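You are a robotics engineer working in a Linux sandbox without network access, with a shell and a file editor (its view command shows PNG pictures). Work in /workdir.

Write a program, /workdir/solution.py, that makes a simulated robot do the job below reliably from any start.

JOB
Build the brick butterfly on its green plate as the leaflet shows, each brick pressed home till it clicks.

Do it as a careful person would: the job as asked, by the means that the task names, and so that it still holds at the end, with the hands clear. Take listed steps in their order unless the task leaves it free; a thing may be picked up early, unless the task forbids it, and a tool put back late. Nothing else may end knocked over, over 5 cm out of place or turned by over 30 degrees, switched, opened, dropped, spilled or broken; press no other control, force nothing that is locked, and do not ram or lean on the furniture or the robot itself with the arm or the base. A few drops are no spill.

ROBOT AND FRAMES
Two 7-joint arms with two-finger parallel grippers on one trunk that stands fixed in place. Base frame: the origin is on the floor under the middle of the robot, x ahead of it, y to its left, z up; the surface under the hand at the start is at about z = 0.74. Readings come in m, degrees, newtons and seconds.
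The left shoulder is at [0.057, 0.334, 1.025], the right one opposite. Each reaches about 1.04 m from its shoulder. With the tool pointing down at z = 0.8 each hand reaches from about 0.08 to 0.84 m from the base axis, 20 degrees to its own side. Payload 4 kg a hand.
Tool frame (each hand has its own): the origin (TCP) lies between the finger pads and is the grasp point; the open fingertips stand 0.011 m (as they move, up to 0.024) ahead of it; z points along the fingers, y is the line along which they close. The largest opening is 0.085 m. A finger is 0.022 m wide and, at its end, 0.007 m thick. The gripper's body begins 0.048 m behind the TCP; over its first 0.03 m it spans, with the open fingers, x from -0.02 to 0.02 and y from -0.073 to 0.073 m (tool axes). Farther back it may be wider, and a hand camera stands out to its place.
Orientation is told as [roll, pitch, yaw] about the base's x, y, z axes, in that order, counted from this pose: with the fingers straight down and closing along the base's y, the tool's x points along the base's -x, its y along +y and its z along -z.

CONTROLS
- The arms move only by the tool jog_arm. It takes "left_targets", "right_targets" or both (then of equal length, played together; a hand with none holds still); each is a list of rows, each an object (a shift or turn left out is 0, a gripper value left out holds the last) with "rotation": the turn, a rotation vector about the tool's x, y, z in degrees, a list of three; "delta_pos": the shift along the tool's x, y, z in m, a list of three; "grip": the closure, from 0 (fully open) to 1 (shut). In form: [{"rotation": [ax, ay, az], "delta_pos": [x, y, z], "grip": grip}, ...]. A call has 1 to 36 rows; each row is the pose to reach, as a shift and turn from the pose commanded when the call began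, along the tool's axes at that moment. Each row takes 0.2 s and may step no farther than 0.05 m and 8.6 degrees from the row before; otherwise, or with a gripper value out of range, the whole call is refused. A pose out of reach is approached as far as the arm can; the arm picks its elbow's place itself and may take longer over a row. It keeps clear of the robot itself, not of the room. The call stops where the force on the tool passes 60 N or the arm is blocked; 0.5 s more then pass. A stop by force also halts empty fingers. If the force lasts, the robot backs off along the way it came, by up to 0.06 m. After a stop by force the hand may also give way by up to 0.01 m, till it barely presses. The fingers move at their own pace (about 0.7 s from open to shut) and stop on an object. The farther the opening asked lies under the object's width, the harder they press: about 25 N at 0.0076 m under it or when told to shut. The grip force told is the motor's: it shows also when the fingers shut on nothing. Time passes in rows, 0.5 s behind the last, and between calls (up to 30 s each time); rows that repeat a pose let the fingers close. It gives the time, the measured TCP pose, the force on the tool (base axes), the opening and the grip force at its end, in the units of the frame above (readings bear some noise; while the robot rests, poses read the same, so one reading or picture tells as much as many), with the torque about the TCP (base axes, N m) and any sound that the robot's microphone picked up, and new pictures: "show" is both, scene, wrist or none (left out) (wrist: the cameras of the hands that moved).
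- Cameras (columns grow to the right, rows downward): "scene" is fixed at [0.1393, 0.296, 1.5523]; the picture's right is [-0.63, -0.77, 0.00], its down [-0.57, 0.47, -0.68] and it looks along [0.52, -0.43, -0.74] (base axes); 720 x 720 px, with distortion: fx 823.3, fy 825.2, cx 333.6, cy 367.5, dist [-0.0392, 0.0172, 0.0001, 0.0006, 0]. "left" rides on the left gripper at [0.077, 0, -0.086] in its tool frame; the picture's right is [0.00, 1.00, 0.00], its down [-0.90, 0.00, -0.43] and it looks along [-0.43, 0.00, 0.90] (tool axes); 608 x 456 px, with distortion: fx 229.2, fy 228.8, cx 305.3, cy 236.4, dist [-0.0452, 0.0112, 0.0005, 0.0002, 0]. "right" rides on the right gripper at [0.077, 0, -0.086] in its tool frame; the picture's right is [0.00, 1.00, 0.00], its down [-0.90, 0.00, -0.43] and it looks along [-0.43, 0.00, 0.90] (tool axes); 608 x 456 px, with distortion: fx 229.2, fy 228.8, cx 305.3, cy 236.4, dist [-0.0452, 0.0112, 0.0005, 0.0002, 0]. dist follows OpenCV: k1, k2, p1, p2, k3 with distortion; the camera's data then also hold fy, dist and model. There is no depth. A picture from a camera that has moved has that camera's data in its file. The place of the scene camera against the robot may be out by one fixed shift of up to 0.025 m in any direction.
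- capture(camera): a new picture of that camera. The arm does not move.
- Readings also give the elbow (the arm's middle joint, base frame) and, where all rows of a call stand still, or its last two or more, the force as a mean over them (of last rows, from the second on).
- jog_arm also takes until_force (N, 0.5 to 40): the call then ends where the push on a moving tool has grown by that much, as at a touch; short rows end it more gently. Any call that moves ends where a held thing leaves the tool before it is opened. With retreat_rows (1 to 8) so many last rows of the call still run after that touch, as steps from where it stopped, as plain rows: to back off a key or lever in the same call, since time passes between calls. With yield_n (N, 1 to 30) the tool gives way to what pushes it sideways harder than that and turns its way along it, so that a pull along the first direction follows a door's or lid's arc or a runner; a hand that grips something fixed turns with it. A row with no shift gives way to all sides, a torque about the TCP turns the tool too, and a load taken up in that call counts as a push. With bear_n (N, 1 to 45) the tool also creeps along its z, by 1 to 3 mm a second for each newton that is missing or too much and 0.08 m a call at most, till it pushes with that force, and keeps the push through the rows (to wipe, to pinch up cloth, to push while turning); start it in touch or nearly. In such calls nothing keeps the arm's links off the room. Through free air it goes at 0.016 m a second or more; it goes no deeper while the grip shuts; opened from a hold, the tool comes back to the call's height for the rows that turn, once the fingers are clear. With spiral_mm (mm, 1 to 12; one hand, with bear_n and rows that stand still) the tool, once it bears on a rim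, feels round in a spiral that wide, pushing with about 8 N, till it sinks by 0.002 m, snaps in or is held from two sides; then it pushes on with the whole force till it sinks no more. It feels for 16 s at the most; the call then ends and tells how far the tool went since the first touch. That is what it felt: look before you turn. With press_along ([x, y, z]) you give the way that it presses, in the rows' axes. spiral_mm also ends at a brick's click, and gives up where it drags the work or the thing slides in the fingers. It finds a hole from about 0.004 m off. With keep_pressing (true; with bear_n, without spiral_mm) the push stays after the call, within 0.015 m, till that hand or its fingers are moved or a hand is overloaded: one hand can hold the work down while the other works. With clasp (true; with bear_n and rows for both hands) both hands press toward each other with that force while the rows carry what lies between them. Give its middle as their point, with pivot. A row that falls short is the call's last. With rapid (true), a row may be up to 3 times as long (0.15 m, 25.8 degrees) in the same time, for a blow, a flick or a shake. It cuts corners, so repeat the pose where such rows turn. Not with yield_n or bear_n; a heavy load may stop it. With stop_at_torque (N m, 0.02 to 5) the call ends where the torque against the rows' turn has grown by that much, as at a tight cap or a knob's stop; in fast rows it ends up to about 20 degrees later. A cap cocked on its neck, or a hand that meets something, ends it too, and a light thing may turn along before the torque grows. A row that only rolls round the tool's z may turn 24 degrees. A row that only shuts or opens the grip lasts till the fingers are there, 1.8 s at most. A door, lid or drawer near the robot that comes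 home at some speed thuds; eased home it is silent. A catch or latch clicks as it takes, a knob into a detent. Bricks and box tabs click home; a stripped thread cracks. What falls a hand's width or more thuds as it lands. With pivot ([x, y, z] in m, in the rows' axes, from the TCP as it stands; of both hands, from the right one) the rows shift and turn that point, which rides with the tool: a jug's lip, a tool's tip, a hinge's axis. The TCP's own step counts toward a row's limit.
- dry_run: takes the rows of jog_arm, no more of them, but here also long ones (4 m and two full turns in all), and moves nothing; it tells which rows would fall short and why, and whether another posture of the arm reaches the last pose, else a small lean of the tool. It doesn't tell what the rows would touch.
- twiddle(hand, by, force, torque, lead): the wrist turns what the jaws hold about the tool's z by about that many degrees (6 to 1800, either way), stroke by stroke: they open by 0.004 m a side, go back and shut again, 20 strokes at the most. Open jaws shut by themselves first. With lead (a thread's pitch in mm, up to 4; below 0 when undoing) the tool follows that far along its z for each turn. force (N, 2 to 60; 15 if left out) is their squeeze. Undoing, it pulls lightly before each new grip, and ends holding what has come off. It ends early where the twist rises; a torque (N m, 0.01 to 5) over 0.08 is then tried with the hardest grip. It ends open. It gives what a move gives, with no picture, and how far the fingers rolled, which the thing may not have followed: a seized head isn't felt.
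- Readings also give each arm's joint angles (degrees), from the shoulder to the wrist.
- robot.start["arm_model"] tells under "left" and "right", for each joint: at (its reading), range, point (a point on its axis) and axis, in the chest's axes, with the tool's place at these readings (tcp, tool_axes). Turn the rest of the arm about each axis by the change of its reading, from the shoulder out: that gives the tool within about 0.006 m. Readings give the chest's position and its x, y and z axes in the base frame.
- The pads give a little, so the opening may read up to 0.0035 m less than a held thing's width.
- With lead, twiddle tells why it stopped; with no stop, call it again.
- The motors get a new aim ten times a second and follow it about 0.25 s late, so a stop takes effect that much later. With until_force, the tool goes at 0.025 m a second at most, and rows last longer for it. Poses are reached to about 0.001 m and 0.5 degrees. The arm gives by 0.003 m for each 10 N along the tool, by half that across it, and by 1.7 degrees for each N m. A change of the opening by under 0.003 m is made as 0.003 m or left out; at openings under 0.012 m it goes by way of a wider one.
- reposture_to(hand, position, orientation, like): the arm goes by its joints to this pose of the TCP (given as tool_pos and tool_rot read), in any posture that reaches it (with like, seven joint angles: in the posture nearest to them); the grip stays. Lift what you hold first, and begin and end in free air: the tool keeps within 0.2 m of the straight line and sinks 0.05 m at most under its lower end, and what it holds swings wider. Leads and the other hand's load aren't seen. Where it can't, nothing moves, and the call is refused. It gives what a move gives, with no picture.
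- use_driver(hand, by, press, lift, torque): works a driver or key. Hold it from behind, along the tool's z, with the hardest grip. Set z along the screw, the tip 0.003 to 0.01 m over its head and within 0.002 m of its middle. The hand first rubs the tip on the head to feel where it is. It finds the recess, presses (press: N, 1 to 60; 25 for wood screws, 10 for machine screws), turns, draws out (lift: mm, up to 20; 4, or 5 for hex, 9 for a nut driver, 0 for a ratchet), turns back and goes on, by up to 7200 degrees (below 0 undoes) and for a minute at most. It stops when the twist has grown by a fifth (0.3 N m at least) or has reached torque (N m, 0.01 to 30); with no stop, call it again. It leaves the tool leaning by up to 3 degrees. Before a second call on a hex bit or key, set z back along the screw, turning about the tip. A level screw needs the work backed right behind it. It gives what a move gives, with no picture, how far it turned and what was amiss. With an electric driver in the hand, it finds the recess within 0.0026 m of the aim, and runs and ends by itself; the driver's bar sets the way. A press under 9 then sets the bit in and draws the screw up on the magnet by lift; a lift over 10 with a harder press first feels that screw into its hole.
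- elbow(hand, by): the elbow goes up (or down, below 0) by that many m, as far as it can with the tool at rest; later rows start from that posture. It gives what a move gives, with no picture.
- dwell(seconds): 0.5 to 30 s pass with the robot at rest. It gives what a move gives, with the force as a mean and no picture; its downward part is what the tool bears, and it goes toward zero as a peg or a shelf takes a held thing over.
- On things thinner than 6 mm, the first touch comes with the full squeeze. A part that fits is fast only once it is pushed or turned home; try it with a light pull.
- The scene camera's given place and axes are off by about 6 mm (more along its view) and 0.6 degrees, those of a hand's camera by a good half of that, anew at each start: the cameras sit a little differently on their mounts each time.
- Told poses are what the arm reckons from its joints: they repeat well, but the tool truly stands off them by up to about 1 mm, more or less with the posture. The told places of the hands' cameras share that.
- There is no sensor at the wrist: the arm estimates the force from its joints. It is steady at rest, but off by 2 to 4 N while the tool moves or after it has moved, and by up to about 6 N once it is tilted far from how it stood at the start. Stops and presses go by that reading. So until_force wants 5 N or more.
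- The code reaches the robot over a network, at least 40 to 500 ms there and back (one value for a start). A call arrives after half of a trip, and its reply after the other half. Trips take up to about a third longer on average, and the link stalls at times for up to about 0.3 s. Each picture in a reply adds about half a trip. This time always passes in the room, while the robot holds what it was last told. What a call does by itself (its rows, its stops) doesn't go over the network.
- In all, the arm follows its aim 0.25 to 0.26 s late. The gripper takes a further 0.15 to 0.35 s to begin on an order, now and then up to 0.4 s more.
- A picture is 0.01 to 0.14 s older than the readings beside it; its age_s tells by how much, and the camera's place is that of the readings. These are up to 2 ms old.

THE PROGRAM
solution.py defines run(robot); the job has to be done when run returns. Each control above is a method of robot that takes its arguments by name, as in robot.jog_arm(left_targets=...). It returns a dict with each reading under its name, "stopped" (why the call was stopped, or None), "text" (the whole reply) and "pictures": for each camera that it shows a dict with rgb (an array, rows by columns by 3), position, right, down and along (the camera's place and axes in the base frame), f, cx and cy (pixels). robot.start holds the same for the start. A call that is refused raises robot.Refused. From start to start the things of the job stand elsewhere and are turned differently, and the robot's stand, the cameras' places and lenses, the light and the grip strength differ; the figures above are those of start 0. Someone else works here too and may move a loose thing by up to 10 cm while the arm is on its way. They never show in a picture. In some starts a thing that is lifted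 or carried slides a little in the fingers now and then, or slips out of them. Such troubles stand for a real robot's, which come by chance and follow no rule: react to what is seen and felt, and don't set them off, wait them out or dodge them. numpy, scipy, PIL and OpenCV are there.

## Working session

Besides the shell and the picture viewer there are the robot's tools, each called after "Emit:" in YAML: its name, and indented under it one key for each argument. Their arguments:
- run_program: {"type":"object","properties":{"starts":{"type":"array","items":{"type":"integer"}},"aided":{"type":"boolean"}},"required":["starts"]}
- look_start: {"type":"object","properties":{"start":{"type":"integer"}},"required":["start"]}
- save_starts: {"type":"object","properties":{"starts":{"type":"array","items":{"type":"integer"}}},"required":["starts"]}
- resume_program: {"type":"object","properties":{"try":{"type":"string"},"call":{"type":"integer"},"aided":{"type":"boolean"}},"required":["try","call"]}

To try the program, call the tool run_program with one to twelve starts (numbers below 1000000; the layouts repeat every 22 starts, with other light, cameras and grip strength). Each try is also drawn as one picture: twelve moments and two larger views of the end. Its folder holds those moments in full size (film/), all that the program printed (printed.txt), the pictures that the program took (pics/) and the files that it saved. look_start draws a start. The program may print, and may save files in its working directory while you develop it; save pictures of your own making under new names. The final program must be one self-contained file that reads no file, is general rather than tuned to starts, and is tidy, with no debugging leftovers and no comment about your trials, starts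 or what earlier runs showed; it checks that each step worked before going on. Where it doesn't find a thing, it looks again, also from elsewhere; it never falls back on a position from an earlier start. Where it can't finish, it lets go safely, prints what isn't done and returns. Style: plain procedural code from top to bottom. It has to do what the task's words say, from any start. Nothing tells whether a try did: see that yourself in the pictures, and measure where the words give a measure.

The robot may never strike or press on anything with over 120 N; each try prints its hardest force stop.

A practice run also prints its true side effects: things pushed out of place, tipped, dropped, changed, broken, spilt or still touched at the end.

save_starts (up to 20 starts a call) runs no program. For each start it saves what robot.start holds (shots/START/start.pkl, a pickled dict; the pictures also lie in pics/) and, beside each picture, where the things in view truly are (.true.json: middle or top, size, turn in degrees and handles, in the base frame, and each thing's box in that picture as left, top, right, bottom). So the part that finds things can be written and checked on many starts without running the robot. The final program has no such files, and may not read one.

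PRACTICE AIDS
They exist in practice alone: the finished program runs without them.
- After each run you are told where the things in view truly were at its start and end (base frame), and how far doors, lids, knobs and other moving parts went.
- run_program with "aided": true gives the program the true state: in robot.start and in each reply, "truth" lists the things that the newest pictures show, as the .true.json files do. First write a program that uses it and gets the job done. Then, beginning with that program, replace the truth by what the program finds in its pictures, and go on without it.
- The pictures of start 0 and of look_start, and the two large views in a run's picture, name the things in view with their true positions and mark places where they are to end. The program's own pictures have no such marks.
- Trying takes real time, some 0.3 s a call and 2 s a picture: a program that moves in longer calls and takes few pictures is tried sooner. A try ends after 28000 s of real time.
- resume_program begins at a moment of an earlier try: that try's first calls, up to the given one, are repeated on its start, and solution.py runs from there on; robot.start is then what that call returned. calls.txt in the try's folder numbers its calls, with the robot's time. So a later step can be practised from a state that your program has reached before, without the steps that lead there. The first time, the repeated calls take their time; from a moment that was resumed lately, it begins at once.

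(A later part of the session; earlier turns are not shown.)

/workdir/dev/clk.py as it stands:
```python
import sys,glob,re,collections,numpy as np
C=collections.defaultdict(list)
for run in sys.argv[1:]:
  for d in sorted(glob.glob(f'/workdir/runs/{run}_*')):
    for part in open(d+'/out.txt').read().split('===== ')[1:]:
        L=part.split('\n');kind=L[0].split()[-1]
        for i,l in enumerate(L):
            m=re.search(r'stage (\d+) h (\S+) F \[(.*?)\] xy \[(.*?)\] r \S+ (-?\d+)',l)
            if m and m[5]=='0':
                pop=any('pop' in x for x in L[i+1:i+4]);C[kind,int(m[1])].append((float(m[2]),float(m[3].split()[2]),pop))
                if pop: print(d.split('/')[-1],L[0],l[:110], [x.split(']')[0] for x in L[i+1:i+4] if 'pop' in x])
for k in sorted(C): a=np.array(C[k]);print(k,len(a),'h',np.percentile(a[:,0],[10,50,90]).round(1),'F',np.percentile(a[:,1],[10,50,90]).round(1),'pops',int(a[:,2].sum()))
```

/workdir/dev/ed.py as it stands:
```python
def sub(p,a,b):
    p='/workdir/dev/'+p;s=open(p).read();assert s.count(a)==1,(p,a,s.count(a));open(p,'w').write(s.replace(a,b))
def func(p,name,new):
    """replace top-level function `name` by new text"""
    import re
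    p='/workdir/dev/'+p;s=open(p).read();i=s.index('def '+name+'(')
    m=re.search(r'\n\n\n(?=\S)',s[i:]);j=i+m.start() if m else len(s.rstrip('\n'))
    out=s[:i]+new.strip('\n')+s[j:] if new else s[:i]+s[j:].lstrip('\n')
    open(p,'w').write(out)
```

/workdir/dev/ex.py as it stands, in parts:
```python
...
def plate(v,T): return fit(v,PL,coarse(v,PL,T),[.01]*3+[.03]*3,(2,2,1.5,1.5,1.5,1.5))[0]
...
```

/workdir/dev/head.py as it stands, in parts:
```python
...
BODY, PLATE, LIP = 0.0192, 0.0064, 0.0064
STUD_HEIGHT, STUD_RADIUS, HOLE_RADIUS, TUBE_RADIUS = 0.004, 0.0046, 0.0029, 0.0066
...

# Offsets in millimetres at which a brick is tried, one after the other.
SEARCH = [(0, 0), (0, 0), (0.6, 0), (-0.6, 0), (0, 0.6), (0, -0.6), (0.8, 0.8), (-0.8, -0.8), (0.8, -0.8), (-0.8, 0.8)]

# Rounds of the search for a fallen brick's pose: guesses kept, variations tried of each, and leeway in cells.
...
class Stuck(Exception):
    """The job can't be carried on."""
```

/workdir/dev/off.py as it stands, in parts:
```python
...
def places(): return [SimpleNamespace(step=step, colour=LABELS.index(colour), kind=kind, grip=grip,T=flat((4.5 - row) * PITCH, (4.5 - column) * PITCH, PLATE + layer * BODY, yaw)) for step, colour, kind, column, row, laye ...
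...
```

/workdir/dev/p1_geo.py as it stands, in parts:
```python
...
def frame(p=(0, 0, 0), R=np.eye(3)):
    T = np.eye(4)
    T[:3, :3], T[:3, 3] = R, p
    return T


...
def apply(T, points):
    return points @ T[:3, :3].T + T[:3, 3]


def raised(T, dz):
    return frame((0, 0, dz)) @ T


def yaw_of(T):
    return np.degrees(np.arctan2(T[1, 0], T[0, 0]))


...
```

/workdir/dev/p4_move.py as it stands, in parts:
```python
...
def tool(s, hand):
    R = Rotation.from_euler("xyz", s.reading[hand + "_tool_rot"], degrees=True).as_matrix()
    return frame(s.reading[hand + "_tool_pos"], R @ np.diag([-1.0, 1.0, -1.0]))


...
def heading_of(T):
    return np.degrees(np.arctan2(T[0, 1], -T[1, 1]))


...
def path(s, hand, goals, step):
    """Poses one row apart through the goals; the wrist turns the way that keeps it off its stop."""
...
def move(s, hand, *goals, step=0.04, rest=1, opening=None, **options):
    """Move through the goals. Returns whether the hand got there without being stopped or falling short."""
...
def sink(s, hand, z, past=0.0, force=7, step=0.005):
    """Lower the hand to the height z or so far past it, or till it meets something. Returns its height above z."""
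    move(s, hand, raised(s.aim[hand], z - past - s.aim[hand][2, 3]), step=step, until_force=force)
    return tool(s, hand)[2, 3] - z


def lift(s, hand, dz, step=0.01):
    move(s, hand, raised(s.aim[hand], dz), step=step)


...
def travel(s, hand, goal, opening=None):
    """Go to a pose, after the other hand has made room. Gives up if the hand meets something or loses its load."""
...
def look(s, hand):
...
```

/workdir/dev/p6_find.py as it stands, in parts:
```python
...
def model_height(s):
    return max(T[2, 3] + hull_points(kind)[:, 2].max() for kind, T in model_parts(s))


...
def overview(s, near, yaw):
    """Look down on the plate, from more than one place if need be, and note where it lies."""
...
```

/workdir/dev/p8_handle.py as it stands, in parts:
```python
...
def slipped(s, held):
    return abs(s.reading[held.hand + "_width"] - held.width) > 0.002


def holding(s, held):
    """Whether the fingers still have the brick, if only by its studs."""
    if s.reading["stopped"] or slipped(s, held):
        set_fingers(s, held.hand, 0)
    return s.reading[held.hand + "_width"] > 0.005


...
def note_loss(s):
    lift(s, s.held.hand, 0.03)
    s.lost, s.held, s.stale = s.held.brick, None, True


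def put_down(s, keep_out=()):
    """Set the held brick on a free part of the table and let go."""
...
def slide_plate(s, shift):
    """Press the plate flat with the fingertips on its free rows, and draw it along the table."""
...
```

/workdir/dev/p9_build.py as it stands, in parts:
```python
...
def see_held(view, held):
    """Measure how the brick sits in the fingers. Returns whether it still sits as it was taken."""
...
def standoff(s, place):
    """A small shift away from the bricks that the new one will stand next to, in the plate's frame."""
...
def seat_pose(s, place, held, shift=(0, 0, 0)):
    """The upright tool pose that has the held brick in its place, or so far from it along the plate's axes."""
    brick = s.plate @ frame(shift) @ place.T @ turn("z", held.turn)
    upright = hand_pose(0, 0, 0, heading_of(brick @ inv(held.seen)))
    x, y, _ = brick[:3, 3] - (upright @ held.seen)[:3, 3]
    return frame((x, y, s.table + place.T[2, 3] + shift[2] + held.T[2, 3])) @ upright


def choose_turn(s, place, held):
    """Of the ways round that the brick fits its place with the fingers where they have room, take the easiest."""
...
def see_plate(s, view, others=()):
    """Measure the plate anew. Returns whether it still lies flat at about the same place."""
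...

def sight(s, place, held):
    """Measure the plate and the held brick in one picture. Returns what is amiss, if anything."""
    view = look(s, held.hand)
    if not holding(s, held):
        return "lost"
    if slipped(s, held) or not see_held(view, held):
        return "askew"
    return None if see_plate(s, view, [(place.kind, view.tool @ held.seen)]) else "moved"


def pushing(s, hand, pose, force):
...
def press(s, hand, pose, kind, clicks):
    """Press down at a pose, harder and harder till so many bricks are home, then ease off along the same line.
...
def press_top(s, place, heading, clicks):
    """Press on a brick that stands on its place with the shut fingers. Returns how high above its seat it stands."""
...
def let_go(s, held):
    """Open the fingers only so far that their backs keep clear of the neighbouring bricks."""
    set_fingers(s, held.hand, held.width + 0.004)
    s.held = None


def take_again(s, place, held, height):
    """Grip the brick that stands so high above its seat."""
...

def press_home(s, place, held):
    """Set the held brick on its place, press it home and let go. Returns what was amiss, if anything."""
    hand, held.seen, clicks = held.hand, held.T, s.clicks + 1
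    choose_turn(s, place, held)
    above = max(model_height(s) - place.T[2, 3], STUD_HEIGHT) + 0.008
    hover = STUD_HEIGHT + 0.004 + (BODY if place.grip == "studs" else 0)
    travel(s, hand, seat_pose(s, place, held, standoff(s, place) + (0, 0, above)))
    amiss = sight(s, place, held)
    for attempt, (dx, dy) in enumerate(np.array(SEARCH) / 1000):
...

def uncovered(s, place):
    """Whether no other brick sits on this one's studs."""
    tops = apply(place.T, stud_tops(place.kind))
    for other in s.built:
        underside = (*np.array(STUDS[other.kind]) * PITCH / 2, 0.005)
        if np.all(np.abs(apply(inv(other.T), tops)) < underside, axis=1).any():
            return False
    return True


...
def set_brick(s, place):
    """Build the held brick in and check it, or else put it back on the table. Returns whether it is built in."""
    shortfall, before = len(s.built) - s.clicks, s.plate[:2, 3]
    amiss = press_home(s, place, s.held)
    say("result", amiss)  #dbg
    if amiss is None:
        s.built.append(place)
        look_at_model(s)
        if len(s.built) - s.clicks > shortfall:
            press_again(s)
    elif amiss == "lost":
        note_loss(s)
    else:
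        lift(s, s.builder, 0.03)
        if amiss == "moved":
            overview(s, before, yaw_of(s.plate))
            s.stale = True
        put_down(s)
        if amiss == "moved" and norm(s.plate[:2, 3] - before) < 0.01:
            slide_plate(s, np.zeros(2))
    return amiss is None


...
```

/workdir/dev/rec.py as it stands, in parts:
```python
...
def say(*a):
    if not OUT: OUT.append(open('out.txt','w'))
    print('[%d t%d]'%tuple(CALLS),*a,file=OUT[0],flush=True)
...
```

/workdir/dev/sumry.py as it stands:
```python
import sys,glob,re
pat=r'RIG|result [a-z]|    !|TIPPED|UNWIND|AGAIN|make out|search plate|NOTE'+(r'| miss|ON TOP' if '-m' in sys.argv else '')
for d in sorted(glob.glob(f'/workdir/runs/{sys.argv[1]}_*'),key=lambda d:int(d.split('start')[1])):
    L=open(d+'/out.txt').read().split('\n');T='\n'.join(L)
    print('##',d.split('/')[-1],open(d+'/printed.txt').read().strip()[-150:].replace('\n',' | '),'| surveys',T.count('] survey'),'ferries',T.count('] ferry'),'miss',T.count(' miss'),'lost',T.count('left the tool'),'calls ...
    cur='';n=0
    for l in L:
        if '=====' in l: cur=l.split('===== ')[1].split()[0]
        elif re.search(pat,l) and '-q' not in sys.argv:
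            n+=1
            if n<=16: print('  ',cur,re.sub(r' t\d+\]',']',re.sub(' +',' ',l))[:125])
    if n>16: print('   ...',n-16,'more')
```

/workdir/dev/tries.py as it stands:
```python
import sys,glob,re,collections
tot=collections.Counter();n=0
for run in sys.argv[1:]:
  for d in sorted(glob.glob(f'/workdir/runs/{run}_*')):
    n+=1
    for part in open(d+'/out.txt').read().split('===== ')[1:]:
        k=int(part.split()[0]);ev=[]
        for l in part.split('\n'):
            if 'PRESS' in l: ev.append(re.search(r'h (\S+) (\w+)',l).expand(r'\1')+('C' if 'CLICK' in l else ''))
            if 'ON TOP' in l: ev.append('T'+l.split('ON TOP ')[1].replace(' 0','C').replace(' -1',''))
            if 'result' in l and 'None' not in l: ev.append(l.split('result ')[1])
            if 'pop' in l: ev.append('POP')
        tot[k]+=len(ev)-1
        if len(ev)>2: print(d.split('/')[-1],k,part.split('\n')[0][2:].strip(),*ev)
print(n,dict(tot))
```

```bash
cd /workdir && cat > dev/q3.py <<'E'
import glob,re,sys,numpy as np
rows=[]
num=lambda t:[float(x) for x in re.findall(r'-?\d+\.?\d*(?:e-?\d+)?',t)]
for f in sorted(glob.glob('/workdir/runs/02[4579]_start*/out.txt')+glob.glob('/workdir/runs/0[4-9]*_start*/out.txt')):
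    st=[];held=None;att=0
    for l in open(f):
        m=re.search(r'===== (\d+) \w+ (\w+)',l)
        if m: n,k=int(m[1]),m[2]
        if ' pick ' in l: att=0
        if 'held free' in l: held=num(l.split('held free')[1])
        m=re.search(r'stage (\d+) h (\S+) F \[\s*(\S+)\s+(\S+)\s+(\S+?)\s*\].* (-?\d+)$',l)
        if m: st.append((int(m[1]),float(m[2]),float(m[5]),int(m[6])))
        if 'PRESS' in l:
            if st: rows.append((f.split('/')[3],n,k,att,held[0],held[2],held[6],held[7],held[13],st[0][1],st[-1][1],st[-1][3]>=0))
            st=[];att+=1
        if 'ON TOP' in l: st=[]
for k in ('2x3','2x2','slope','round'):
    R=[r for r in rows if r[2]==k and r[3]==0 and r[1]!=12]
    ok=[r for r in R if r[11]]
    fz,h0,h1=(np.array([r[i] for r in ok]) for i in (5,9,10))
    print(k,len(R),'ok',len(ok),'free z %.2f+-%.2f'%(fz.mean(),fz.std()),'h0 pct',np.percentile(h0,[0,5,25,50,75,95,100]),'h1',np.percentile(h1,[0,5,50,95,100]),'corr %.2f'%np.corrcoef(fz,h0)[0,1],'slope %.2f'%np.polyfit(fz,h0,1)[0])
print('misses')
for r in rows:
    if not r[11] or r[3]>0: print(r[0][1:].replace('_start',' '),*r[1:4],'fx %.1f fz %.1f sh %.2f firmx %.1f sh %.2f h0 %.1f h1 %.1f'%r[4:11],'OK' if r[11] else '')
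E
python dev/q3.py | head -120; grep -E "held free|stage 2|=====" runs/029_start97/out.txt | head -12 | cut -c1-130
```

```text
2x3 226 ok 211 free z 0.18+-0.68 h0 pct [2.6 3.1 3.3 3.5 3.6 3.9 4.9] h1 [-4.5 -0.3  0.3  0.7  1.4] corr -0.29 slope -0.13
2x2 222 ok 202 free z 0.59+-0.81 h0 pct [2.4 2.9 3.1 3.3 3.4 3.7 5. ] h1 [-1.  -0.1  0.3  0.7  2.4] corr -0.16 slope -0.06
slope 107 ok 100 free z 0.91+-0.65 h0 pct [2.4   2.795 3.1   3.3   3.425 3.705 4.6  ] h1 [-2.4 -0.4  0.3  0.7  1. ] corr 0.04 slope 0.02
round 146 ok 114 free z 1.49+-2.78 h0 pct [-0.1  0.3  0.6  1.   1.3  1.8  2.4] h1 [-0.4   -0.1    0.3    0.735  2.4  ] corr 0.17 slope 0.03
misses
24 31 0 2x3 0 fx 1.2 fz 0.1 sh 0.90 firmx -0.9 sh 0.88 h0 4.2 h1 -0.4 
24 31 13 2x2 0 fx -0.5 fz 1.3 sh 0.95 firmx -0.2 sh 0.85 h0 4.4 h1 4.0 
24 31 14 2x2 0 fx -0.2 fz 2.8 sh 0.90 firmx -0.5 sh 0.84 h0 3.5 h1 3.1 
24 31 14 2x2 1 fx 0.1 fz 1.3 sh 0.93 firmx -0.4 sh 0.82 h0 3.2 h1 3.1 
24 31 14 2x2 2 fx -0.2 fz 1.6 sh 0.90 firmx -0.4 sh 0.77 h0 3.2 h1 3.1 
24 31 15 round 0 fx 1.7 fz 3.5 sh 0.86 firmx -0.4 sh 0.67 h0 4.3 h1 4.2 
24 31 15 round 1 fx 1.7 fz 3.5 sh 0.90 firmx -0.3 sh 0.71 h0 4.1 h1 4.0 
24 31 15 round 2 fx 1.2 fz 3.1 sh 0.86 firmx -0.6 sh 0.67 h0 4.2 h1 4.1 
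24 33 12 slope 0 fx 0.1 fz 1.2 sh 0.79 firmx -0.7 sh 0.86 h0 4.0 h1 3.5 
24 33 15 round 0 fx -0.6 fz 0.7 sh 0.95 firmx -1.1 sh 0.85 h0 4.4 h1 4.4 
24 33 15 round 1 fx -0.1 fz 1.5 sh 0.85 firmx -0.9 sh 0.90 h0 0.9 h1 0.0 OK
24 33 18 round 0 fx 3.9 fz 6.2 sh 0.50 firmx 0.1 sh 0.60 h0 4.7 h1 4.7 
24 33 18 round 1 fx -0.7 fz -0.0 sh 0.67 firmx -0.8 sh 0.57 h0 3.7 h1 3.6 
24 33 18 round 2 fx 0.3 fz 1.3 sh 0.67 firmx -0.5 sh 0.71 h0 3.8 h1 3.7 
24 33 18 round 3 fx 0.1 fz 1.1 sh 0.67 firmx -0.6 sh 0.71 h0 0.0 h1 -0.5 OK
24 35 6 2x3 0 fx -0.3 fz 1.5 sh 0.92 firmx -0.5 sh 0.79 h0 4.4 h1 4.0 
24 35 12 slope 2 fx -0.5 fz -0.5 sh 0.73 firmx -0.6 sh 0.73 h0 2.2 h1 -0.8 OK
24 35 13 2x2 0 fx 0.1 fz 2.4 sh 0.83 firmx -0.7 sh 0.70 h0 3.6 h1 3.6 
24 35 13 2x2 1 fx -0.3 fz 2.3 sh 0.90 firmx -0.7 sh 0.75 h0 3.7 h1 3.7 
24 35 13 2x2 2 fx -0.1 fz 2.3 sh 0.93 firmx -1.3 sh 0.80 h0 3.4 h1 3.4 
24 37 15 round 0 fx 1.0 fz 1.7 sh 0.90 firmx 0.0 sh 0.81 h0 4.7 h1 3.9 
24 38 9 slope 0 fx 0.4 fz 0.8 sh 0.81 firmx -0.4 sh 0.69 h0 4.6 h1 4.1 
24 38 9 slope 1 fx 0.3 fz 1.3 sh 0.78 firmx -0.8 sh 0.67 h0 3.2 h1 0.2 OK
24 38 14 2x2 0 fx 0.0 fz 0.2 sh 0.87 firmx 0.1 sh 0.88 h0 3.7 h1 3.3 
24 38 14 2x2 1 fx 0.5 fz 0.4 sh 0.88 firmx 0.5 sh 0.78 h0 3.2 h1 -1.3 OK
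24 38 15 round 0 fx -0.7 fz 0.3 sh 0.86 firmx -0.8 sh 0.86 h0 4.2 h1 4.1 
24 38 15 round 1 fx -1.6 fz -1.8 sh 0.81 firmx -0.4 sh 0.90 h0 2.3 h1 -0.1 OK
24 40 10 2x2 0 fx 0.7 fz 2.6 sh 0.85 firmx -1.5 sh 0.67 h0 4.0 h1 3.9 
24 40 10 2x2 0 fx 0.7 fz 2.1 sh 0.88 firmx -0.7 sh 0.77 h0 4.5 h1 4.4 
24 40 10 2x2 1 fx 0.7 fz 1.9 sh 0.90 firmx -0.6 sh 0.85 h0 3.3 h1 0.4 OK
24 40 11 2x2 0 fx 0.8 fz 2.0 sh 0.90 firmx -0.7 sh 0.73 h0 4.4 h1 4.4 
24 40 11 2x2 1 fx 0.4 fz 2.0 sh 0.92 firmx -0.9 sh 0.82 h0 4.3 h1 4.2 
24 40 11 2x2 2 fx 0.3 fz 1.9 sh 0.93 firmx -0.8 sh 0.83 h0 4.2 h1 4.2 
24 40 11 2x2 3 fx 0.3 fz 1.5 sh 0.90 firmx -0.5 sh 0.85 h0 3.1 h1 0.2 OK
24 40 13 2x2 0 fx -0.3 fz 2.2 sh 0.83 firmx -0.2 sh 0.73 h0 4.5 h1 4.5 
24 40 13 2x2 1 fx -0.2 fz 3.0 sh 0.80 firmx -0.8 sh 0.62 h0 4.1 h1 4.1 
24 40 13 2x2 2 fx -0.2 fz 3.0 sh 0.80 firmx -0.7 sh 0.60 h0 3.9 h1 3.9 
24 40 13 2x2 3 fx -0.3 fz 2.3 sh 0.90 firmx 1.5 sh 0.77 h0 3.0 h1 0.3 OK
24 44 3 2x3 0 fx -0.3 fz 0.5 sh 0.93 firmx -0.4 sh 0.90 h0 4.9 h1 5.0 
24 44 3 2x3 1 fx -0.3 fz 1.0 sh 0.91 firmx -0.6 sh 0.83 h0 3.2 h1 -0.2 OK
24 44 9 slope 0 fx 0.3 fz 0.2 sh 0.86 firmx 0.3 sh 0.89 h0 4.5 h1 4.4 
24 44 9 slope 1 fx 0.4 fz 0.1 sh 0.83 firmx 0.5 sh 0.83 h0 3.5 h1 0.7 OK
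24 44 18 round 0 fx 0.9 fz -0.7 sh 0.65 firmx 1.1 sh 0.70 h0 4.3 h1 4.3 
24 44 18 round 1 fx 1.0 fz -0.3 sh 0.71 firmx 1.1 sh 0.71 h0 0.7 h1 0.2 OK
24 47 11 2x2 0 fx 0.2 fz 1.8 sh 0.98 firmx -0.6 sh 0.83 h0 4.2 h1 4.2 
24 47 11 2x2 1 fx -0.4 fz 1.4 sh 0.98 firmx -1.0 sh 0.85 h0 3.0 h1 -0.1 OK
24 47 19 round 0 fx 1.4 fz -8.2 sh 0.60 firmx 0.9 sh 0.40 h0 5.4 h1 5.3 
24 47 19 round 1 fx 5.7 fz -2.6 sh 0.65 firmx 0.1 sh 0.50 h0 1.8 h1 -0.2 OK
24 50 2 2x3 0 fx -0.3 fz 0.9 sh 0.75 firmx -0.8 sh 0.75 h0 4.5 h1 4.2 
24 50 2 2x3 0 fx 0.6 fz 0.7 sh 0.78 firmx 0.2 sh 0.77 h0 4.4 h1 4.0 
24 50 2 2x3 1 fx 0.4 fz 1.1 sh 0.75 firmx -0.1 sh 0.75 h0 3.2 h1 0.0 OK
24 50 12 slope 2 fx -0.4 fz 2.8 sh 0.69 firmx -0.8 sh 0.65 h0 5.4 h1 4.8 
24 50 12 slope 3 fx -0.1 fz 0.2 sh 0.65 firmx -1.0 sh 0.62 h0 4.7 h1 4.3 
24 50 12 slope 4 fx -0.3 fz 3.7 sh 0.75 firmx -1.1 sh 0.67 h0 4.1 h1 4.0 
24 50 12 slope 1 fx -0.3 fz 2.8 sh 0.88 firmx 0.2 sh 0.77 h0 3.3 h1 0.9 OK
24 50 13 2x2 0 fx 0.8 fz 1.8 sh 0.87 firmx -0.3 sh 0.83 h0 4.1 h1 3.8 
24 50 13 2x2 1 fx 0.7 fz 1.7 sh 0.89 firmx -0.1 sh 0.80 h0 3.5 h1 3.5 
24 50 13 2x2 2 fx 0.6 fz 1.9 sh 0.88 firmx -0.3 sh 0.80 h0 3.6 h1 3.6 
24 50 15 round 0 fx 1.5 fz 2.9 sh 0.79 firmx -0.4 sh 0.79 h0 4.1 h1 4.0 
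24 50 15 round 1 fx 1.1 fz 1.7 sh 0.81 firmx -0.0 sh 0.76 h0 1.1 h1 -0.1 OK
24 55 0 2x3 0 fx -1.0 fz 1.2 sh 0.91 firmx 0.1 sh 0.87 h0 3.9 h1 3.7 
24 55 0 2x3 1 fx -0.1 fz 0.8 sh 0.88 firmx -0.1 sh 0.86 h0 2.7 h1 -0.2 OK
24 55 12 slope 0 fx 0.3 fz 1.4 sh 0.85 firmx -0.3 sh 0.69 h0 3.0 h1 -0.3 
24 57 6 2x3 0 fx -0.2 fz 0.9 sh 0.92 firmx -0.1 sh 0.86 h0 4.1 h1 4.0 
24 57 6 2x3 1 fx 0.2 fz 1.0 sh 0.93 firmx -0.4 sh 0.84 h0 3.1 h1 -0.2 OK
24 57 11 2x2 1 fx 0.4 fz 1.0 sh 0.82 firmx -0.2 sh 0.77 h0 3.1 h1 0.3 OK
24 57 15 round 0 fx 1.4 fz 2.7 sh 0.75 firmx -0.1 sh 0.70 h0 4.5 h1 4.5 
24 57 15 round 1 fx 0.7 fz 2.8 sh 0.71 firmx -0.9 sh 0.67 h0 4.1 h1 4.1 
24 57 15 round 2 fx 1.9 fz 3.2 sh 0.81 firmx 0.0 sh 0.76 h0 4.0 h1 4.0 
24 57 15 round 3 fx 1.6 fz 4.1 sh 0.75 firmx -0.7 sh 0.70 h0 1.1 h1 -0.2 OK
24 57 16 round 0 fx 1.4 fz 3.5 sh 0.67 firmx -0.7 sh 0.67 h0 4.4 h1 4.3 
24 57 16 round 1 fx 1.2 fz 2.2 sh 0.71 firmx -0.4 sh 0.57 h0 0.2 h1 0.2 OK
25 67 5 2x2 0 fx -0.4 fz -1.4 sh 0.63 firmx -0.8 sh 0.62 h0 4.5 h1 4.0 
25 67 5 2x2 1 fx -0.9 fz 1.5 sh 0.67 firmx -1.0 sh 0.65 h0 2.9 h1 0.1 OK
25 68 18 round 0 fx 0.7 fz 0.5 sh 0.70 firmx 0.3 sh 0.70 h0 4.5 h1 4.5 
25 68 18 round 1 fx 3.9 fz 7.1 sh 0.67 firmx -0.0 sh 0.71 h0 1.3 h1 0.2 OK
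25 68 19 round 0 fx 2.5 fz -5.3 sh 0.67 firmx -0.3 sh 0.62 h0 4.5 h1 4.5 
25 70 8 slope 1 fx -0.2 fz 2.5 sh 0.72 firmx -1.2 sh 0.61 h0 2.5 h1 -0.5 OK
25 70 9 slope 0 fx 1.2 fz 2.6 sh 0.64 firmx -1.4 sh 0.58 h0 4.3 h1 4.2 
25 70 9 slope 1 fx 1.5 fz 2.4 sh 0.64 firmx -0.8 sh 0.58 h0 4.2 h1 4.2 
25 70 9 slope 2 fx 1.5 fz 2.3 sh 0.64 firmx -0.9 sh 0.58 h0 4.1 h1 3.9 
25 70 16 round 1 fx -0.2 fz 0.8 sh 0.76 firmx -0.7 sh 0.76 h0 3.9 h1 3.8 
25 70 16 round 2 fx 0.2 fz 2.3 sh 0.81 firmx -1.0 sh 0.71 h0 3.9 h1 3.8 
25 70 16 round 3 fx 0.3 fz 2.4 sh 0.76 firmx -0.9 sh 0.67 h0 0.3 h1 -0.3 OK
25 70 17 slope 0 fx -0.9 fz 1.4 sh 0.75 firmx 0.4 sh 0.75 h0 4.4 h1 4.0 
25 70 17 slope 1 fx -0.8 fz 1.3 sh 0.72 firmx 0.5 sh 0.64 h0 2.9 h1 0.0 OK
25 70 19 round 0 fx 4.1 fz -3.2 sh 0.48 firmx 0.2 sh 0.43 h0 4.5 h1 4.3 
25 70 19 round 1 fx 5.0 fz -4.9 sh 0.62 firmx 0.3 sh 0.48 h0 1.1 h1 0.2 OK
25 71 3 2x3 0 fx -0.0 fz 0.6 sh 0.79 firmx -0.6 sh 0.87 h0 3.5 h1 0.4 
25 71 6 2x3 0 fx -0.4 fz -0.2 sh 0.90 firmx 0.6 sh 0.88 h0 3.7 h1 0.5 
25 71 14 2x2 0 fx 2.5 fz 2.0 sh 0.75 firmx 0.4 sh 0.82 h0 4.1 h1 4.1 
25 71 14 2x2 1 fx 0.1 fz -0.7 sh 0.87 firmx 0.8 sh 0.87 h0 2.9 h1 0.1 OK
25 71 19 round 0 fx 6.2 fz -2.4 sh 0.67 firmx 0.5 sh 0.43 h0 5.2 h1 5.2 
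25 71 19 round 1 fx 4.3 fz -2.4 sh 0.65 firmx -0.8 sh 0.55 h0 0.9 h1 -0.3 OK
25 73 12 slope 2 fx -0.2 fz 0.0 sh 0.76 firmx 0.0 sh 0.76 h0 3.1 h1 -0.8 OK
25 74 15 round 0 fx 0.8 fz 1.7 sh 0.81 firmx -0.8 sh 0.62 h0 4.1 h1 4.1 
25 74 15 round 1 fx 1.0 fz 2.4 sh 0.76 firmx -0.6 sh 0.67 h0 4.4 h1 4.4 
25 74 15 round 2 fx 0.5 fz 1.5 sh 0.67 firmx -0.5 sh 0.62 h0 4.3 h1 4.3 
25 74 15 round 3 fx 1.4 fz 3.5 sh 0.81 firmx -0.7 sh 0.62 h0 1.3 h1 0.2 OK
25 74 17 slope 0 fx 0.3 fz 1.0 sh 0.72 firmx -0.5 sh 0.61 h0 3.9 h1 3.6 
25 76 0 2x3 0 fx -0.4 fz 0.2 sh 0.86 firmx -0.4 sh 0.90 h0 4.0 h1 3.6 
25 76 0 2x3 1 fx -0.6 fz 0.1 sh 0.85 firmx -0.2 sh 0.79 h0 3.0 h1 -0.2 OK
25 76 14 2x2 0 fx -0.7 fz -0.1 sh 0.90 firmx -0.5 sh 0.90 h0 4.1 h1 3.7 
25 76 14 2x2 1 fx -0.3 fz 0.2 sh 0.89 firmx -0.2 sh 0.89 h0 2.8 h1 0.0 OK
25 76 15 round 0 fx 1.7 fz 2.6 sh 0.90 firmx -0.0 sh 0.81 h0 4.6 h1 4.5 
25 76 15 round 1 fx 1.2 fz 1.6 sh 0.86 firmx 0.3 sh 0.86 h0 0.3 h1 0.3 OK
25 76 18 round 0 fx 0.5 fz 0.6 sh 0.57 firmx -0.0 sh 0.57 h0 4.3 h1 4.2 
25 76 18 round 1 fx 4.0 fz 4.9 sh 0.64 firmx 0.9 sh 0.64 h0 0.5 h1 0.2 OK
25 78 8 slope 1 fx 0.6 fz 2.3 sh 0.84 firmx -0.9 sh 0.74 h0 3.0 h1 -0.1 OK
25 78 19 round 0 fx 1.0 fz 2.2 sh 0.68 firmx -0.4 sh 0.53 h0 4.3 h1 4.3 
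25 78 19 round 1 fx 1.9 fz 3.2 sh 0.63 firmx -0.0 sh 0.53 h0 0.6 h1 -0.2 OK
25 80 2 2x3 0 fx 0.7 fz 0.4 sh 0.86 firmx 0.2 sh 0.84 h0 4.6 h1 -3.2 
25 80 3 2x3 0 fx 0.1 fz 0.6 sh 0.98 firmx -0.1 sh 0.94 h0 4.4 h1 -0.3 
25 80 15 round 0 fx 0.3 fz 1.3 sh 0.80 firmx -0.4 sh 0.80 h0 4.5 h1 4.4 
25 80 15 round 1 fx 0.9 fz 2.4 sh 0.75 firmx -0.4 sh 0.70 h0 0.9 h1 0.3 OK
[37 t85] ===== 0 black 2x3
[65 t151]   held free [ 0.45  0.13 -0.65] [ 0.08 -1.12 -0.  ] 0.85 firm [ 0.43  0.13 31.13] [-0.02 -0.09  0.01] 0.84
[68 t154]   held free [ 0.54  0.3  -0.6 ] [ 0.09 -1.08 -0.07] 0.86 firm [ 0.28  0.29 31.12] [-0.03 -0.1   0.09] 0.88
[71 t160]     stage 2 h 3.7 F [ 0.4 -1.   8.2] xy [-0.04  0.16] r 0.66 -1
[77 t171] ===== 1 black 2x3
[106 t252]   held free [ 0.5   0.29 -0.01] [ 0.06 -0.91  0.02] 0.87 firm [-0.19  0.29 31.2 ] [-0.01 -0.13 -0.  ] 0.91
[109 t256]   held free [ 1.07  0.13 -0.73] [ 0.02 -1.52  0.04] 0.79 firm [ 0.18  0.16 31.14] [-0.   -0.1  -0.05] 0.84
[112 t261]     stage 2 h 3.4 F [-1.4 -0.2  8.9] xy [0.23 0.3 ] r 0.61 -1
[118 t272] ===== 2 purple 2x3
[128 t292]   held free [-0.18 -0.6   1.37] [-0.04  0.29 -0.04] 0.92 firm [-0.99  0.62 31.63] [-0.02 -0.17  0.19] 0.85
[131 t297]   held free [-0.57 -0.02  1.52] [-0.    0.23 -0.04] 0.91 firm [-1.56  0.09 31.65] [-0.01 -0.19  0.1 ] 0.82
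[134 t302]     stage 2 h 3.2 F [0.8 0.8 7.3] xy [-0.3   0.34] r 0.65 -1
```

```bash
cd /workdir && cp -r dev dev_bak_029
cat dev/ed.py; python - <<'E'
import sys; sys.path.insert(0,'/workdir/dev')
import os; os.chdir('/workdir/dev')
from ed import *
sub('head.py','''# Offsets in millimetres at which a brick is tried, one after the other.
SEARCH = [(0, 0), (0, 0), (0.6, 0), (-0.6, 0), (0, 0.6), (0, -0.6), (0.8, 0.8), (-0.8, -0.8), (0.8, -0.8), (-0.8, 0.8)]
''','''# Offsets in millimetres along the tool's x and y at which a brick is tried, one after the other.
SEARCH = [(0, 0), (0, 0), (-0.7, 0), (0.7, 0), (0, 0), (0, 0.6), (0, -0.6),
          (-1, 0.5), (1, -0.5), (-1, -0.5), (1, 0.5)]
''')
func('p9_build.py','sight','''def sight(s, place, held):
    """Measure the plate and the held brick in one picture. Returns what is amiss, if anything."""
    view = look(s, held.hand)
    if not holding(s, held):
        return "lost"
    as_taken = not slipped(s, held) and see_held(view, held)
    if not see_plate(s, view, [(place.kind, view.tool @ held.seen)]):
        return "moved"
    return None if as_taken else "askew"
''')
func('p9_build.py','press_home','''def lift_off(s, place, held):
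    """Lift a brick that hasn't gone home, and look again. If it takes the plate along, set both down as they were."""
    z = tool(s, held.hand)[2, 3]
    move(s, held.hand, raised(s.aim[held.hand], z + 0.006 - s.aim[held.hand][2, 3]), step=0.003)
    amiss = sight(s, place, held)
    return "wedged" if amiss == "moved" and sink(s, held.hand, z, step=0.002) < 0.002 else amiss


def finish(s, place, held, clicks):
    """Let go of a brick on its studs. Unless it has clicked, press on its top, and take it off if that doesn't do.
    Returns "home", or else what is amiss, if anything."""
    for _ in range(4):
        let_go(s, held)
        height = 0 if s.clicks >= clicks else press_top(s, place, heading_of(s.aim[held.hand]), clicks)
        if s.clicks >= clicks or height < 0.0015:
            return "home"
        take_again(s, place, held, height)
        amiss = lift_off(s, place, held)
        if amiss != "wedged":
            return amiss
    raise Stuck("a brick is wedged on the studs")


def press_home(s, place, held):
    """Set the held brick on its place, press it home and let go. Returns "home", or else what was amiss."""
    hand, held.seen, clicks = held.hand, held.T, s.clicks + 1
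    choose_turn(s, place, held)
    above = max(model_height(s) - place.T[2, 3], STUD_HEIGHT) + 0.008
    hover = STUD_HEIGHT + 0.004 + (BODY if place.grip == "studs" else 0)
    travel(s, hand, seat_pose(s, place, held, standoff(s, place) + (0, 0, above)))
    amiss = sight(s, place, held)
    for attempt, (dx, dy) in enumerate(np.array(SEARCH) / 1000):
        if amiss:
            return amiss
        goal = seat_pose(s, place, held, standoff(s, place) + (0, 0, hover))
        move(s, hand, raised(goal, max(0, s.aim[hand][2, 3] - goal[2, 3])))
        if s.aim[hand][2, 3] > goal[2, 3] + 0.001 and sink(s, hand, goal[2, 3]) > 0.002:
            lift(s, hand, 0.01)
            amiss = sight(s, place, held)
            continue
        amiss = sight(s, place, held)
        if amiss:
            return amiss
        seat = seat_pose(s, place, held) @ frame((dx, dy, 0))
        move(s, hand, raised(seat, hover - 0.001))
        off = apply(inv(s.plate @ place.T), (tool(s, hand) @ held.seen)[:3, 3])  #dbg
        height = sink(s, hand, seat[2, 3] + 0.002, step=0.002) + 0.002
        if height < 0.006:
            height = press(s, hand, seat, place.kind, clicks)
        say("  PRESS", place.kind, np.array([dx, dy]) * 1000, "off", off[:2] * 1000, "h %.1f" % (height * 1000), "CLICK" if s.clicks >= clicks else "miss")  #dbg
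        needs_more = attempt == 4 and height < 0.0045 and place.kind != "round"
        if s.clicks < clicks and height > 0.002 and not needs_more:
            if height < 0.01:  # it stands on the studs, which tells how deep it sits in the fingers
                held.T = frame((0, 0, height - STUD_HEIGHT)) @ held.T
            amiss = lift_off(s, place, held)
            if amiss != "wedged":
                continue
        amiss = finish(s, place, held, clicks)
    return amiss or "no click"
''')
sub('p9_build.py','''    amiss = press_home(s, place, s.held)
    say("result", amiss)  #dbg
    if amiss is None:
''','''    outcome = press_home(s, place, s.held)
    say("result", outcome)  #dbg
    if outcome == "home":
''')
sub('p9_build.py','''    elif amiss == "lost":
        note_loss(s)
    else:
        lift(s, s.builder, 0.03)
        if amiss == "moved":
            overview(s, before, yaw_of(s.plate))
            s.stale = True
        put_down(s)
        if amiss == "moved" and norm(s.plate[:2, 3] - before) < 0.01:
            slide_plate(s, np.zeros(2))
    return amiss is None
''','''    elif outcome == "lost":
        note_loss(s)
    else:
        lift(s, s.builder, 0.03)
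        if outcome == "moved":
            overview(s, before, yaw_of(s.plate))
            s.stale = True
        put_down(s)
        if outcome == "moved" and norm(s.plate[:2, 3] - before) < 0.01:
            slide_plate(s, np.zeros(2))
    return outcome == "home"
''')
E
grep -n "result" dev/sumry.py dev/tries.py dev/clk.py
```

```text
def sub(p,a,b):
    p='/workdir/dev/'+p;s=open(p).read();assert s.count(a)==1,(p,a,s.count(a));open(p,'w').write(s.replace(a,b))
def func(p,name,new):
    """replace top-level function `name` by new text"""
    import re
    p='/workdir/dev/'+p;s=open(p).read();i=s.index('def '+name+'(')
    m=re.search(r'\n\n\n(?=\S)',s[i:]);j=i+m.start() if m else len(s.rstrip('\n'))
    out=s[:i]+new.strip('\n')+s[j:] if new else s[:i]+s[j:].lstrip('\n')
    open(p,'w').write(out)
dev/sumry.py:2:pat=r'RIG|result [a-z]|    !|TIPPED|UNWIND|AGAIN|make out|search plate|NOTE'+(r'| miss|ON TOP' if '-m' in sys.argv else '')
dev/tries.py:11:            if 'result' in l and 'None' not in l: ev.append(l.split('result ')[1])
```

```bash
cd /workdir && python - <<'E'
import sys; sys.path.insert(0,'/workdir/dev')
from ed import *
func('p9_build.py','lift_off','''def lift_off(s, place, held):
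    """Lift a brick that hasn't gone home, and look again. If it takes the plate along, set both down as they were."""
    hand, z = held.hand, tool(s, held.hand)[2, 3]
    on_studs = z < seat_pose(s, place, held)[2, 3] + 0.006
    lift(s, hand, z + 0.006 - s.aim[hand][2, 3], step=0.003)
    amiss = sight(s, place, held)
    return "wedged" if amiss == "moved" and on_studs and sink(s, hand, z, step=0.002) < 0.002 else amiss
''')
p='/workdir/dev/p9_build.py';t=open(p).read();i=t.index('def press_home');j=t.index('def uncovered')
t=t[:i]+t[i:j].replace('amiss = ','outcome = ').replace('if amiss','if outcome').replace('return amiss','return outcome')+t[j:]
open(p,'w').write(t)
sub('sumry.py','result [a-z]','result (?!home|None)')
sub('tries.py',"'None' not in l","'None' not in l and 'home' not in l")
E
sed -n '/^def lift_off/,/^def uncovered/p' dev/p9_build.py | grep -v '#dbg'; cat > dev/b_x.py <<'E'
def body(s):
    place=s.places[len(s.built)]
    print(set_brick(s,place),s.clicks,len(s.built))
E
python dev/build.py resume 029_start97 128 b_x.py
```

```text
def lift_off(s, place, held):
    """Lift a brick that hasn't gone home, and look again. If it takes the plate along, set both down as they were."""
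    hand, z = held.hand, tool(s, held.hand)[2, 3]
    on_studs = z < seat_pose(s, place, held)[2, 3] + 0.006
    lift(s, hand, z + 0.006 - s.aim[hand][2, 3], step=0.003)
    amiss = sight(s, place, held)
    return "wedged" if amiss == "moved" and on_studs and sink(s, hand, z, step=0.002) < 0.002 else amiss


def finish(s, place, held, clicks):
    """Let go of a brick on its studs. Unless it has clicked, press on its top, and take it off if that doesn't do.
    Returns "home", or else what is amiss, if anything."""
    for _ in range(4):
        let_go(s, held)
        height = 0 if s.clicks >= clicks else press_top(s, place, heading_of(s.aim[held.hand]), clicks)
        if s.clicks >= clicks or height < 0.0015:
            return "home"
        take_again(s, place, held, height)
        amiss = lift_off(s, place, held)
        if amiss != "wedged":
            return amiss
    raise Stuck("a brick is wedged on the studs")


def press_home(s, place, held):
    """Set the held brick on its place, press it home and let go. Returns "home", or else what was amiss."""
    hand, held.seen, clicks = held.hand, held.T, s.clicks + 1
    choose_turn(s, place, held)
    above = max(model_height(s) - place.T[2, 3], STUD_HEIGHT) + 0.008
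    hover = STUD_HEIGHT + 0.004 + (BODY if place.grip == "studs" else 0)
    travel(s, hand, seat_pose(s, place, held, standoff(s, place) + (0, 0, above)))
    outcome = sight(s, place, held)
    for attempt, (dx, dy) in enumerate(np.array(SEARCH) / 1000):
        if outcome:
            return outcome
        goal = seat_pose(s, place, held, standoff(s, place) + (0, 0, hover))
        move(s, hand, raised(goal, max(0, s.aim[hand][2, 3] - goal[2, 3])))
        if s.aim[hand][2, 3] > goal[2, 3] + 0.001 and sink(s, hand, goal[2, 3]) > 0.002:
            lift(s, hand, 0.01)
            outcome = sight(s, place, held)
            continue
        outcome = sight(s, place, held)
        if outcome:
            return outcome
        seat = seat_pose(s, place, held) @ frame((dx, dy, 0))
        move(s, hand, raised(seat, hover - 0.001))
        height = sink(s, hand, seat[2, 3] + 0.002, step=0.002) + 0.002
        if height < 0.006:
            height = press(s, hand, seat, place.kind, clicks)
        needs_more = attempt == 4 and height < 0.0045 and place.kind != "round"
        if s.clicks < clicks and height > 0.002 and not needs_more:
            if height < 0.01:  # it stands on the studs, which tells how deep it sits in the fingers
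                held.T = frame((0, 0, height - STUD_HEIGHT)) @ held.T
            outcome = lift_off(s, place, held)
            if outcome != "wedged":
                continue
        outcome = finish(s, place, held, clicks)
    return outcome or "no click"


def uncovered(s, place):
1823 lines
```

Emit:
resume_program:
  try: "029_start97"
  call: 128

```text
start 97: the program ran to its end; ended at 336 s after 26 calls; force stops 0; side effects: none; picture: runs/033_start97/film.png
truly, at the start (base frame, m): green base plate middle [0.747, -0.193, 0.745], turned 94.0 degrees; black two-by-three brick middle [0.78, 0.254, 0.752], turned 23.0 degrees; black two-by-three brick middle [0.6, -0.432, 0.752], turned -16.0 degrees; purple two-by-three brick middle [0.56, -0.191, 0.752], turned -179.0 degrees; purple two-by-three brick middle [0.843, 0.146, 0.752], turned 148.0 degrees; orange two-by-two brick middle [0.814, -0.366, 0.752], turned -50.0 degrees; orange two-by-two brick middle [0.73, -0.604, 0.752], turned -114.0 degrees; purple two-by-three brick middle [0.598, -0.5, 0.752], turned 19.0 degrees; purple two-by-three brick middle [0.714, 0.171, 0.752], turned -107.0 degrees; orange two-by-two sloped brick middle [0.584, -0.25, 0.752], turned 65.0 degrees; orange two-by-two sloped brick middle [0.742, 0.088, 0.752], turned 164.0 degrees; pink two-by-two brick middle [0.724, -0.378, 0.752], turned -117.0 degrees; pink two-by-two brick middle [0.587, 0.177, 0.752], turned 172.0 degrees; black two-by-two sloped brick middle [0.698, -0.436, 0.752], turned 170.0 degrees; yellow two-by-two brick middle [0.574, -0.574, 0.752], turned 82.0 degrees; black two-by-two brick middle [0.583, 0.096, 0.752], turned 85.0 degrees
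truly, at the end (base frame, m): green base plate middle [0.687, -0.252, 0.745], turned 94.0 degrees; black two-by-three brick middle [0.663, -0.254, 0.758], turned 4.0 degrees; black two-by-three brick middle [0.711, -0.25, 0.758], turned 4.0 degrees; purple two-by-three brick middle [0.7, -0.211, 0.758], turned -86.0 degrees; purple two-by-three brick middle [0.843, 0.146, 0.752], turned 148.0 degrees; orange two-by-two brick middle [0.814, -0.366, 0.752], turned -50.0 degrees; orange two-by-two brick middle [0.73, -0.604, 0.752], turned -114.0 degrees; purple two-by-three brick middle [0.598, -0.5, 0.752], turned 19.0 degrees; purple two-by-three brick middle [0.714, 0.171, 0.752], turned -107.0 degrees; orange two-by-two sloped brick middle [0.552, -0.318, 0.752], turned 2.0 degrees; orange two-by-two sloped brick middle [0.742, 0.088, 0.752], turned 164.0 degrees; pink two-by-two brick middle [0.724, -0.378, 0.752], turned -117.0 degrees; pink two-by-two brick middle [0.587, 0.177, 0.752], turned 172.0 degrees; black two-by-two sloped brick middle [0.698, -0.436, 0.752], turned 170.0 degrees; yellow two-by-two brick middle [0.574, -0.574, 0.752], turned 82.0 degrees; black two-by-two brick middle [0.583, 0.096, 0.752], turned 85.0 degrees
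True 3 3
```

```bash
cd /workdir && cut -c1-140 runs/033_start97/out.txt; cat > dev/b_x.py <<'E'
def body(s):
    place=s.places[len(s.built)];held=s.held
    z=tool(s,'right')[2,3]-.006
    print('sink',sink(s,'right',z,step=.002))
    print(lift_off(s,place,held))
    print(finish(s,place,held,3),s.clicks)
E
python dev/build.py resume 029_start97 175 b_x.py
```

```text
[130 t295]   held free [-0.47 -0.44  1.39] [-0.03  0.34 -0.07] 0.92 firm [-1.21  0.45 31.65] [-0.01 -0.12  0.11] 0.87
[130 t295]   plate [ 687.45 -252.19  740.24    0.03    0.07    4.62] share 0.94 wrong 0
[133 t299]   held free [-0.52 -0.36  1.43] [-0.01  0.3  -0.04] 0.86 firm [-1.41  0.4  31.65] [-0.01 -0.18  0.11] 0.81
[133 t299]   plate [ 687.42 -252.18  740.11    0.01    0.04    4.66] share 0.95 wrong 0
[136 t304]     stage 2 h 3.3 F [ 1.2 -0.2  8.5] xy [0.19 0.14] r 0.65 -1
[137 t306]     stage 18 h 3.3 F [-1.5 -0.4 21.6] xy [0.09 0.24] r 0.65 -1
[138 t308]     stage 24 h 3.3 F [-2.3 -0.3 25.6] xy [0.09 0.24] r 0.65 -1
[139 t310]   PRESS 2x3 [0. 0.] off [-0.38  0.36] h 3.3 miss
[141 t312]   held free [-0.65 -0.27  0.66] [-0.03  0.38 -0.04] 0.93 firm [-0.93  0.27 31.01] [-0.01 -0.13  0.07] 0.91
[141 t312]   plate [ 687.52 -252.24  740.19    0.04    0.11    4.61] share 0.94 wrong 0
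[144 t315]   held free [-0.54 -0.44  0.78] [-0.02  0.33 -0.05] 0.86 firm [-0.88  0.44 30.98] [-0.01 -0.14  0.03] 0.86
[144 t315]   plate [ 687.49 -252.24  740.33    0.02    0.04    4.62] share 0.96 wrong 0
[147 t321]     stage 2 h 3.0 F [ 1.3 -0.1  6.2] xy [0.5  0.04] r 0.65 -1
[148 t323]     stage 18 h 2.4 F [-2.3 -0.6 19.4] xy [0.5  0.04] r 0.65 -1
[149 t325]     stage 24 h -0.3 F [-1.3 -0.4 21. ] xy [0.5  0.04] r 0.65 0
[150 t327]   PRESS 2x3 [0. 0.] off [0.94 0.09] h -0.3 CLICK
[151 t328] result home
[154 t335]   plate [ 687.49 -251.76  740.24   -0.06    0.1     4.44] share 0.96 wrong 0
1826 lines
```

Emit:
resume_program:
  try: "029_start97"
  call: 175

```text
start 97: the program ran to its end; ended at 395 s after 14 calls; force stops 0; side effects: none; picture: runs/034_start97/film.png
truly, at the start (base frame, m): green base plate middle [0.747, -0.193, 0.745], turned 94.0 degrees; black two-by-three brick middle [0.78, 0.254, 0.752], turned 23.0 degrees; black two-by-three brick middle [0.6, -0.432, 0.752], turned -16.0 degrees; purple two-by-three brick middle [0.56, -0.191, 0.752], turned -179.0 degrees; purple two-by-three brick middle [0.843, 0.146, 0.752], turned 148.0 degrees; orange two-by-two brick middle [0.814, -0.366, 0.752], turned -50.0 degrees; orange two-by-two brick middle [0.73, -0.604, 0.752], turned -114.0 degrees; purple two-by-three brick middle [0.598, -0.5, 0.752], turned 19.0 degrees; purple two-by-three brick middle [0.714, 0.171, 0.752], turned -107.0 degrees; orange two-by-two sloped brick middle [0.584, -0.25, 0.752], turned 65.0 degrees; orange two-by-two sloped brick middle [0.742, 0.088, 0.752], turned 164.0 degrees; pink two-by-two brick middle [0.724, -0.378, 0.752], turned -117.0 degrees; pink two-by-two brick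 middle [0.587, 0.177, 0.752], turned 172.0 degrees; black two-by-two sloped brick middle [0.698, -0.436, 0.752], turned 170.0 degrees; yellow two-by-two brick middle [0.574, -0.574, 0.752], turned 82.0 degrees; black two-by-two brick middle [0.583, 0.096, 0.752], turned 85.0 degrees
truly, at the end (base frame, m): green base plate middle [0.687, -0.252, 0.745], turned 95.0 degrees; black two-by-three brick middle [0.663, -0.254, 0.758], turned 5.0 degrees; black two-by-three brick middle [0.711, -0.25, 0.758], turned 5.0 degrees; purple two-by-three brick middle [0.7, -0.211, 0.758], turned -85.0 degrees; purple two-by-three brick middle [0.843, 0.146, 0.752], turned 148.0 degrees; orange two-by-two brick middle [0.814, -0.366, 0.752], turned -50.0 degrees; orange two-by-two brick middle [0.73, -0.604, 0.752], turned -114.0 degrees; purple two-by-three brick middle [0.598, -0.5, 0.752], turned 19.0 degrees; purple two-by-three brick middle [0.714, 0.171, 0.752], turned -107.0 degrees; orange two-by-two sloped brick middle [0.552, -0.318, 0.752], turned 2.0 degrees; orange two-by-two sloped brick middle [0.742, 0.088, 0.752], turned 164.0 degrees; pink two-by-two brick middle [0.724, -0.378, 0.752], turned -117.0 degrees; pink two-by-two brick middle [0.587, 0.177, 0.752], turned 172.0 degrees; black two-by-two sloped brick middle [0.698, -0.436, 0.752], turned 170.0 degrees; yellow two-by-two brick middle [0.574, -0.574, 0.752], turned 82.0 degrees; black two-by-two brick middle [0.583, 0.096, 0.752], turned 85.0 degrees
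sink -9.999999999998899e-05
wedged
home 3
```

```bash
cd /workdir; cat dev/ends.py; python dev/ends.py 029; python dev/build.py
```

```text
"""ends.py NNN: the last hand-camera picture of each try, cropped to the middle"""
import sys,glob,cv2,numpy as np
ims=[]
for d in sorted(glob.glob(f'/workdir/runs/{sys.argv[1]}_*'),key=lambda d:int(d.split('start')[1])):
    im=cv2.imread(max(glob.glob(d+'/pics/*.png'),key=lambda f:int(f.split('/')[-1].split('_')[0])));b,g,r=np.moveaxis(im.astype(int),-1,0)
    v,u=np.nonzero((g>r+25)&(g>b+12)&(np.arange(456)[:,None]>110));u,v=int(np.median(u)),int(np.median(v))-65;h=130
    u=np.clip(u,h,608-h);v=np.clip(v,h,456-h)
    im=cv2.resize(im[v-h:v+h,u-h:u+h],(400,400),interpolation=cv2.INTER_CUBIC)
    cv2.putText(im,d.split('start')[1],(5,25),0,.8,(255,255,255),2);ims.append(im)
ims+=[ims[0]*0]*(-len(ims)%4)
cv2.imwrite('/workdir/v/a.png',np.vstack([np.hstack(ims[i:i+4]) for i in range(0,len(ims),4)]))
1809 lines
```

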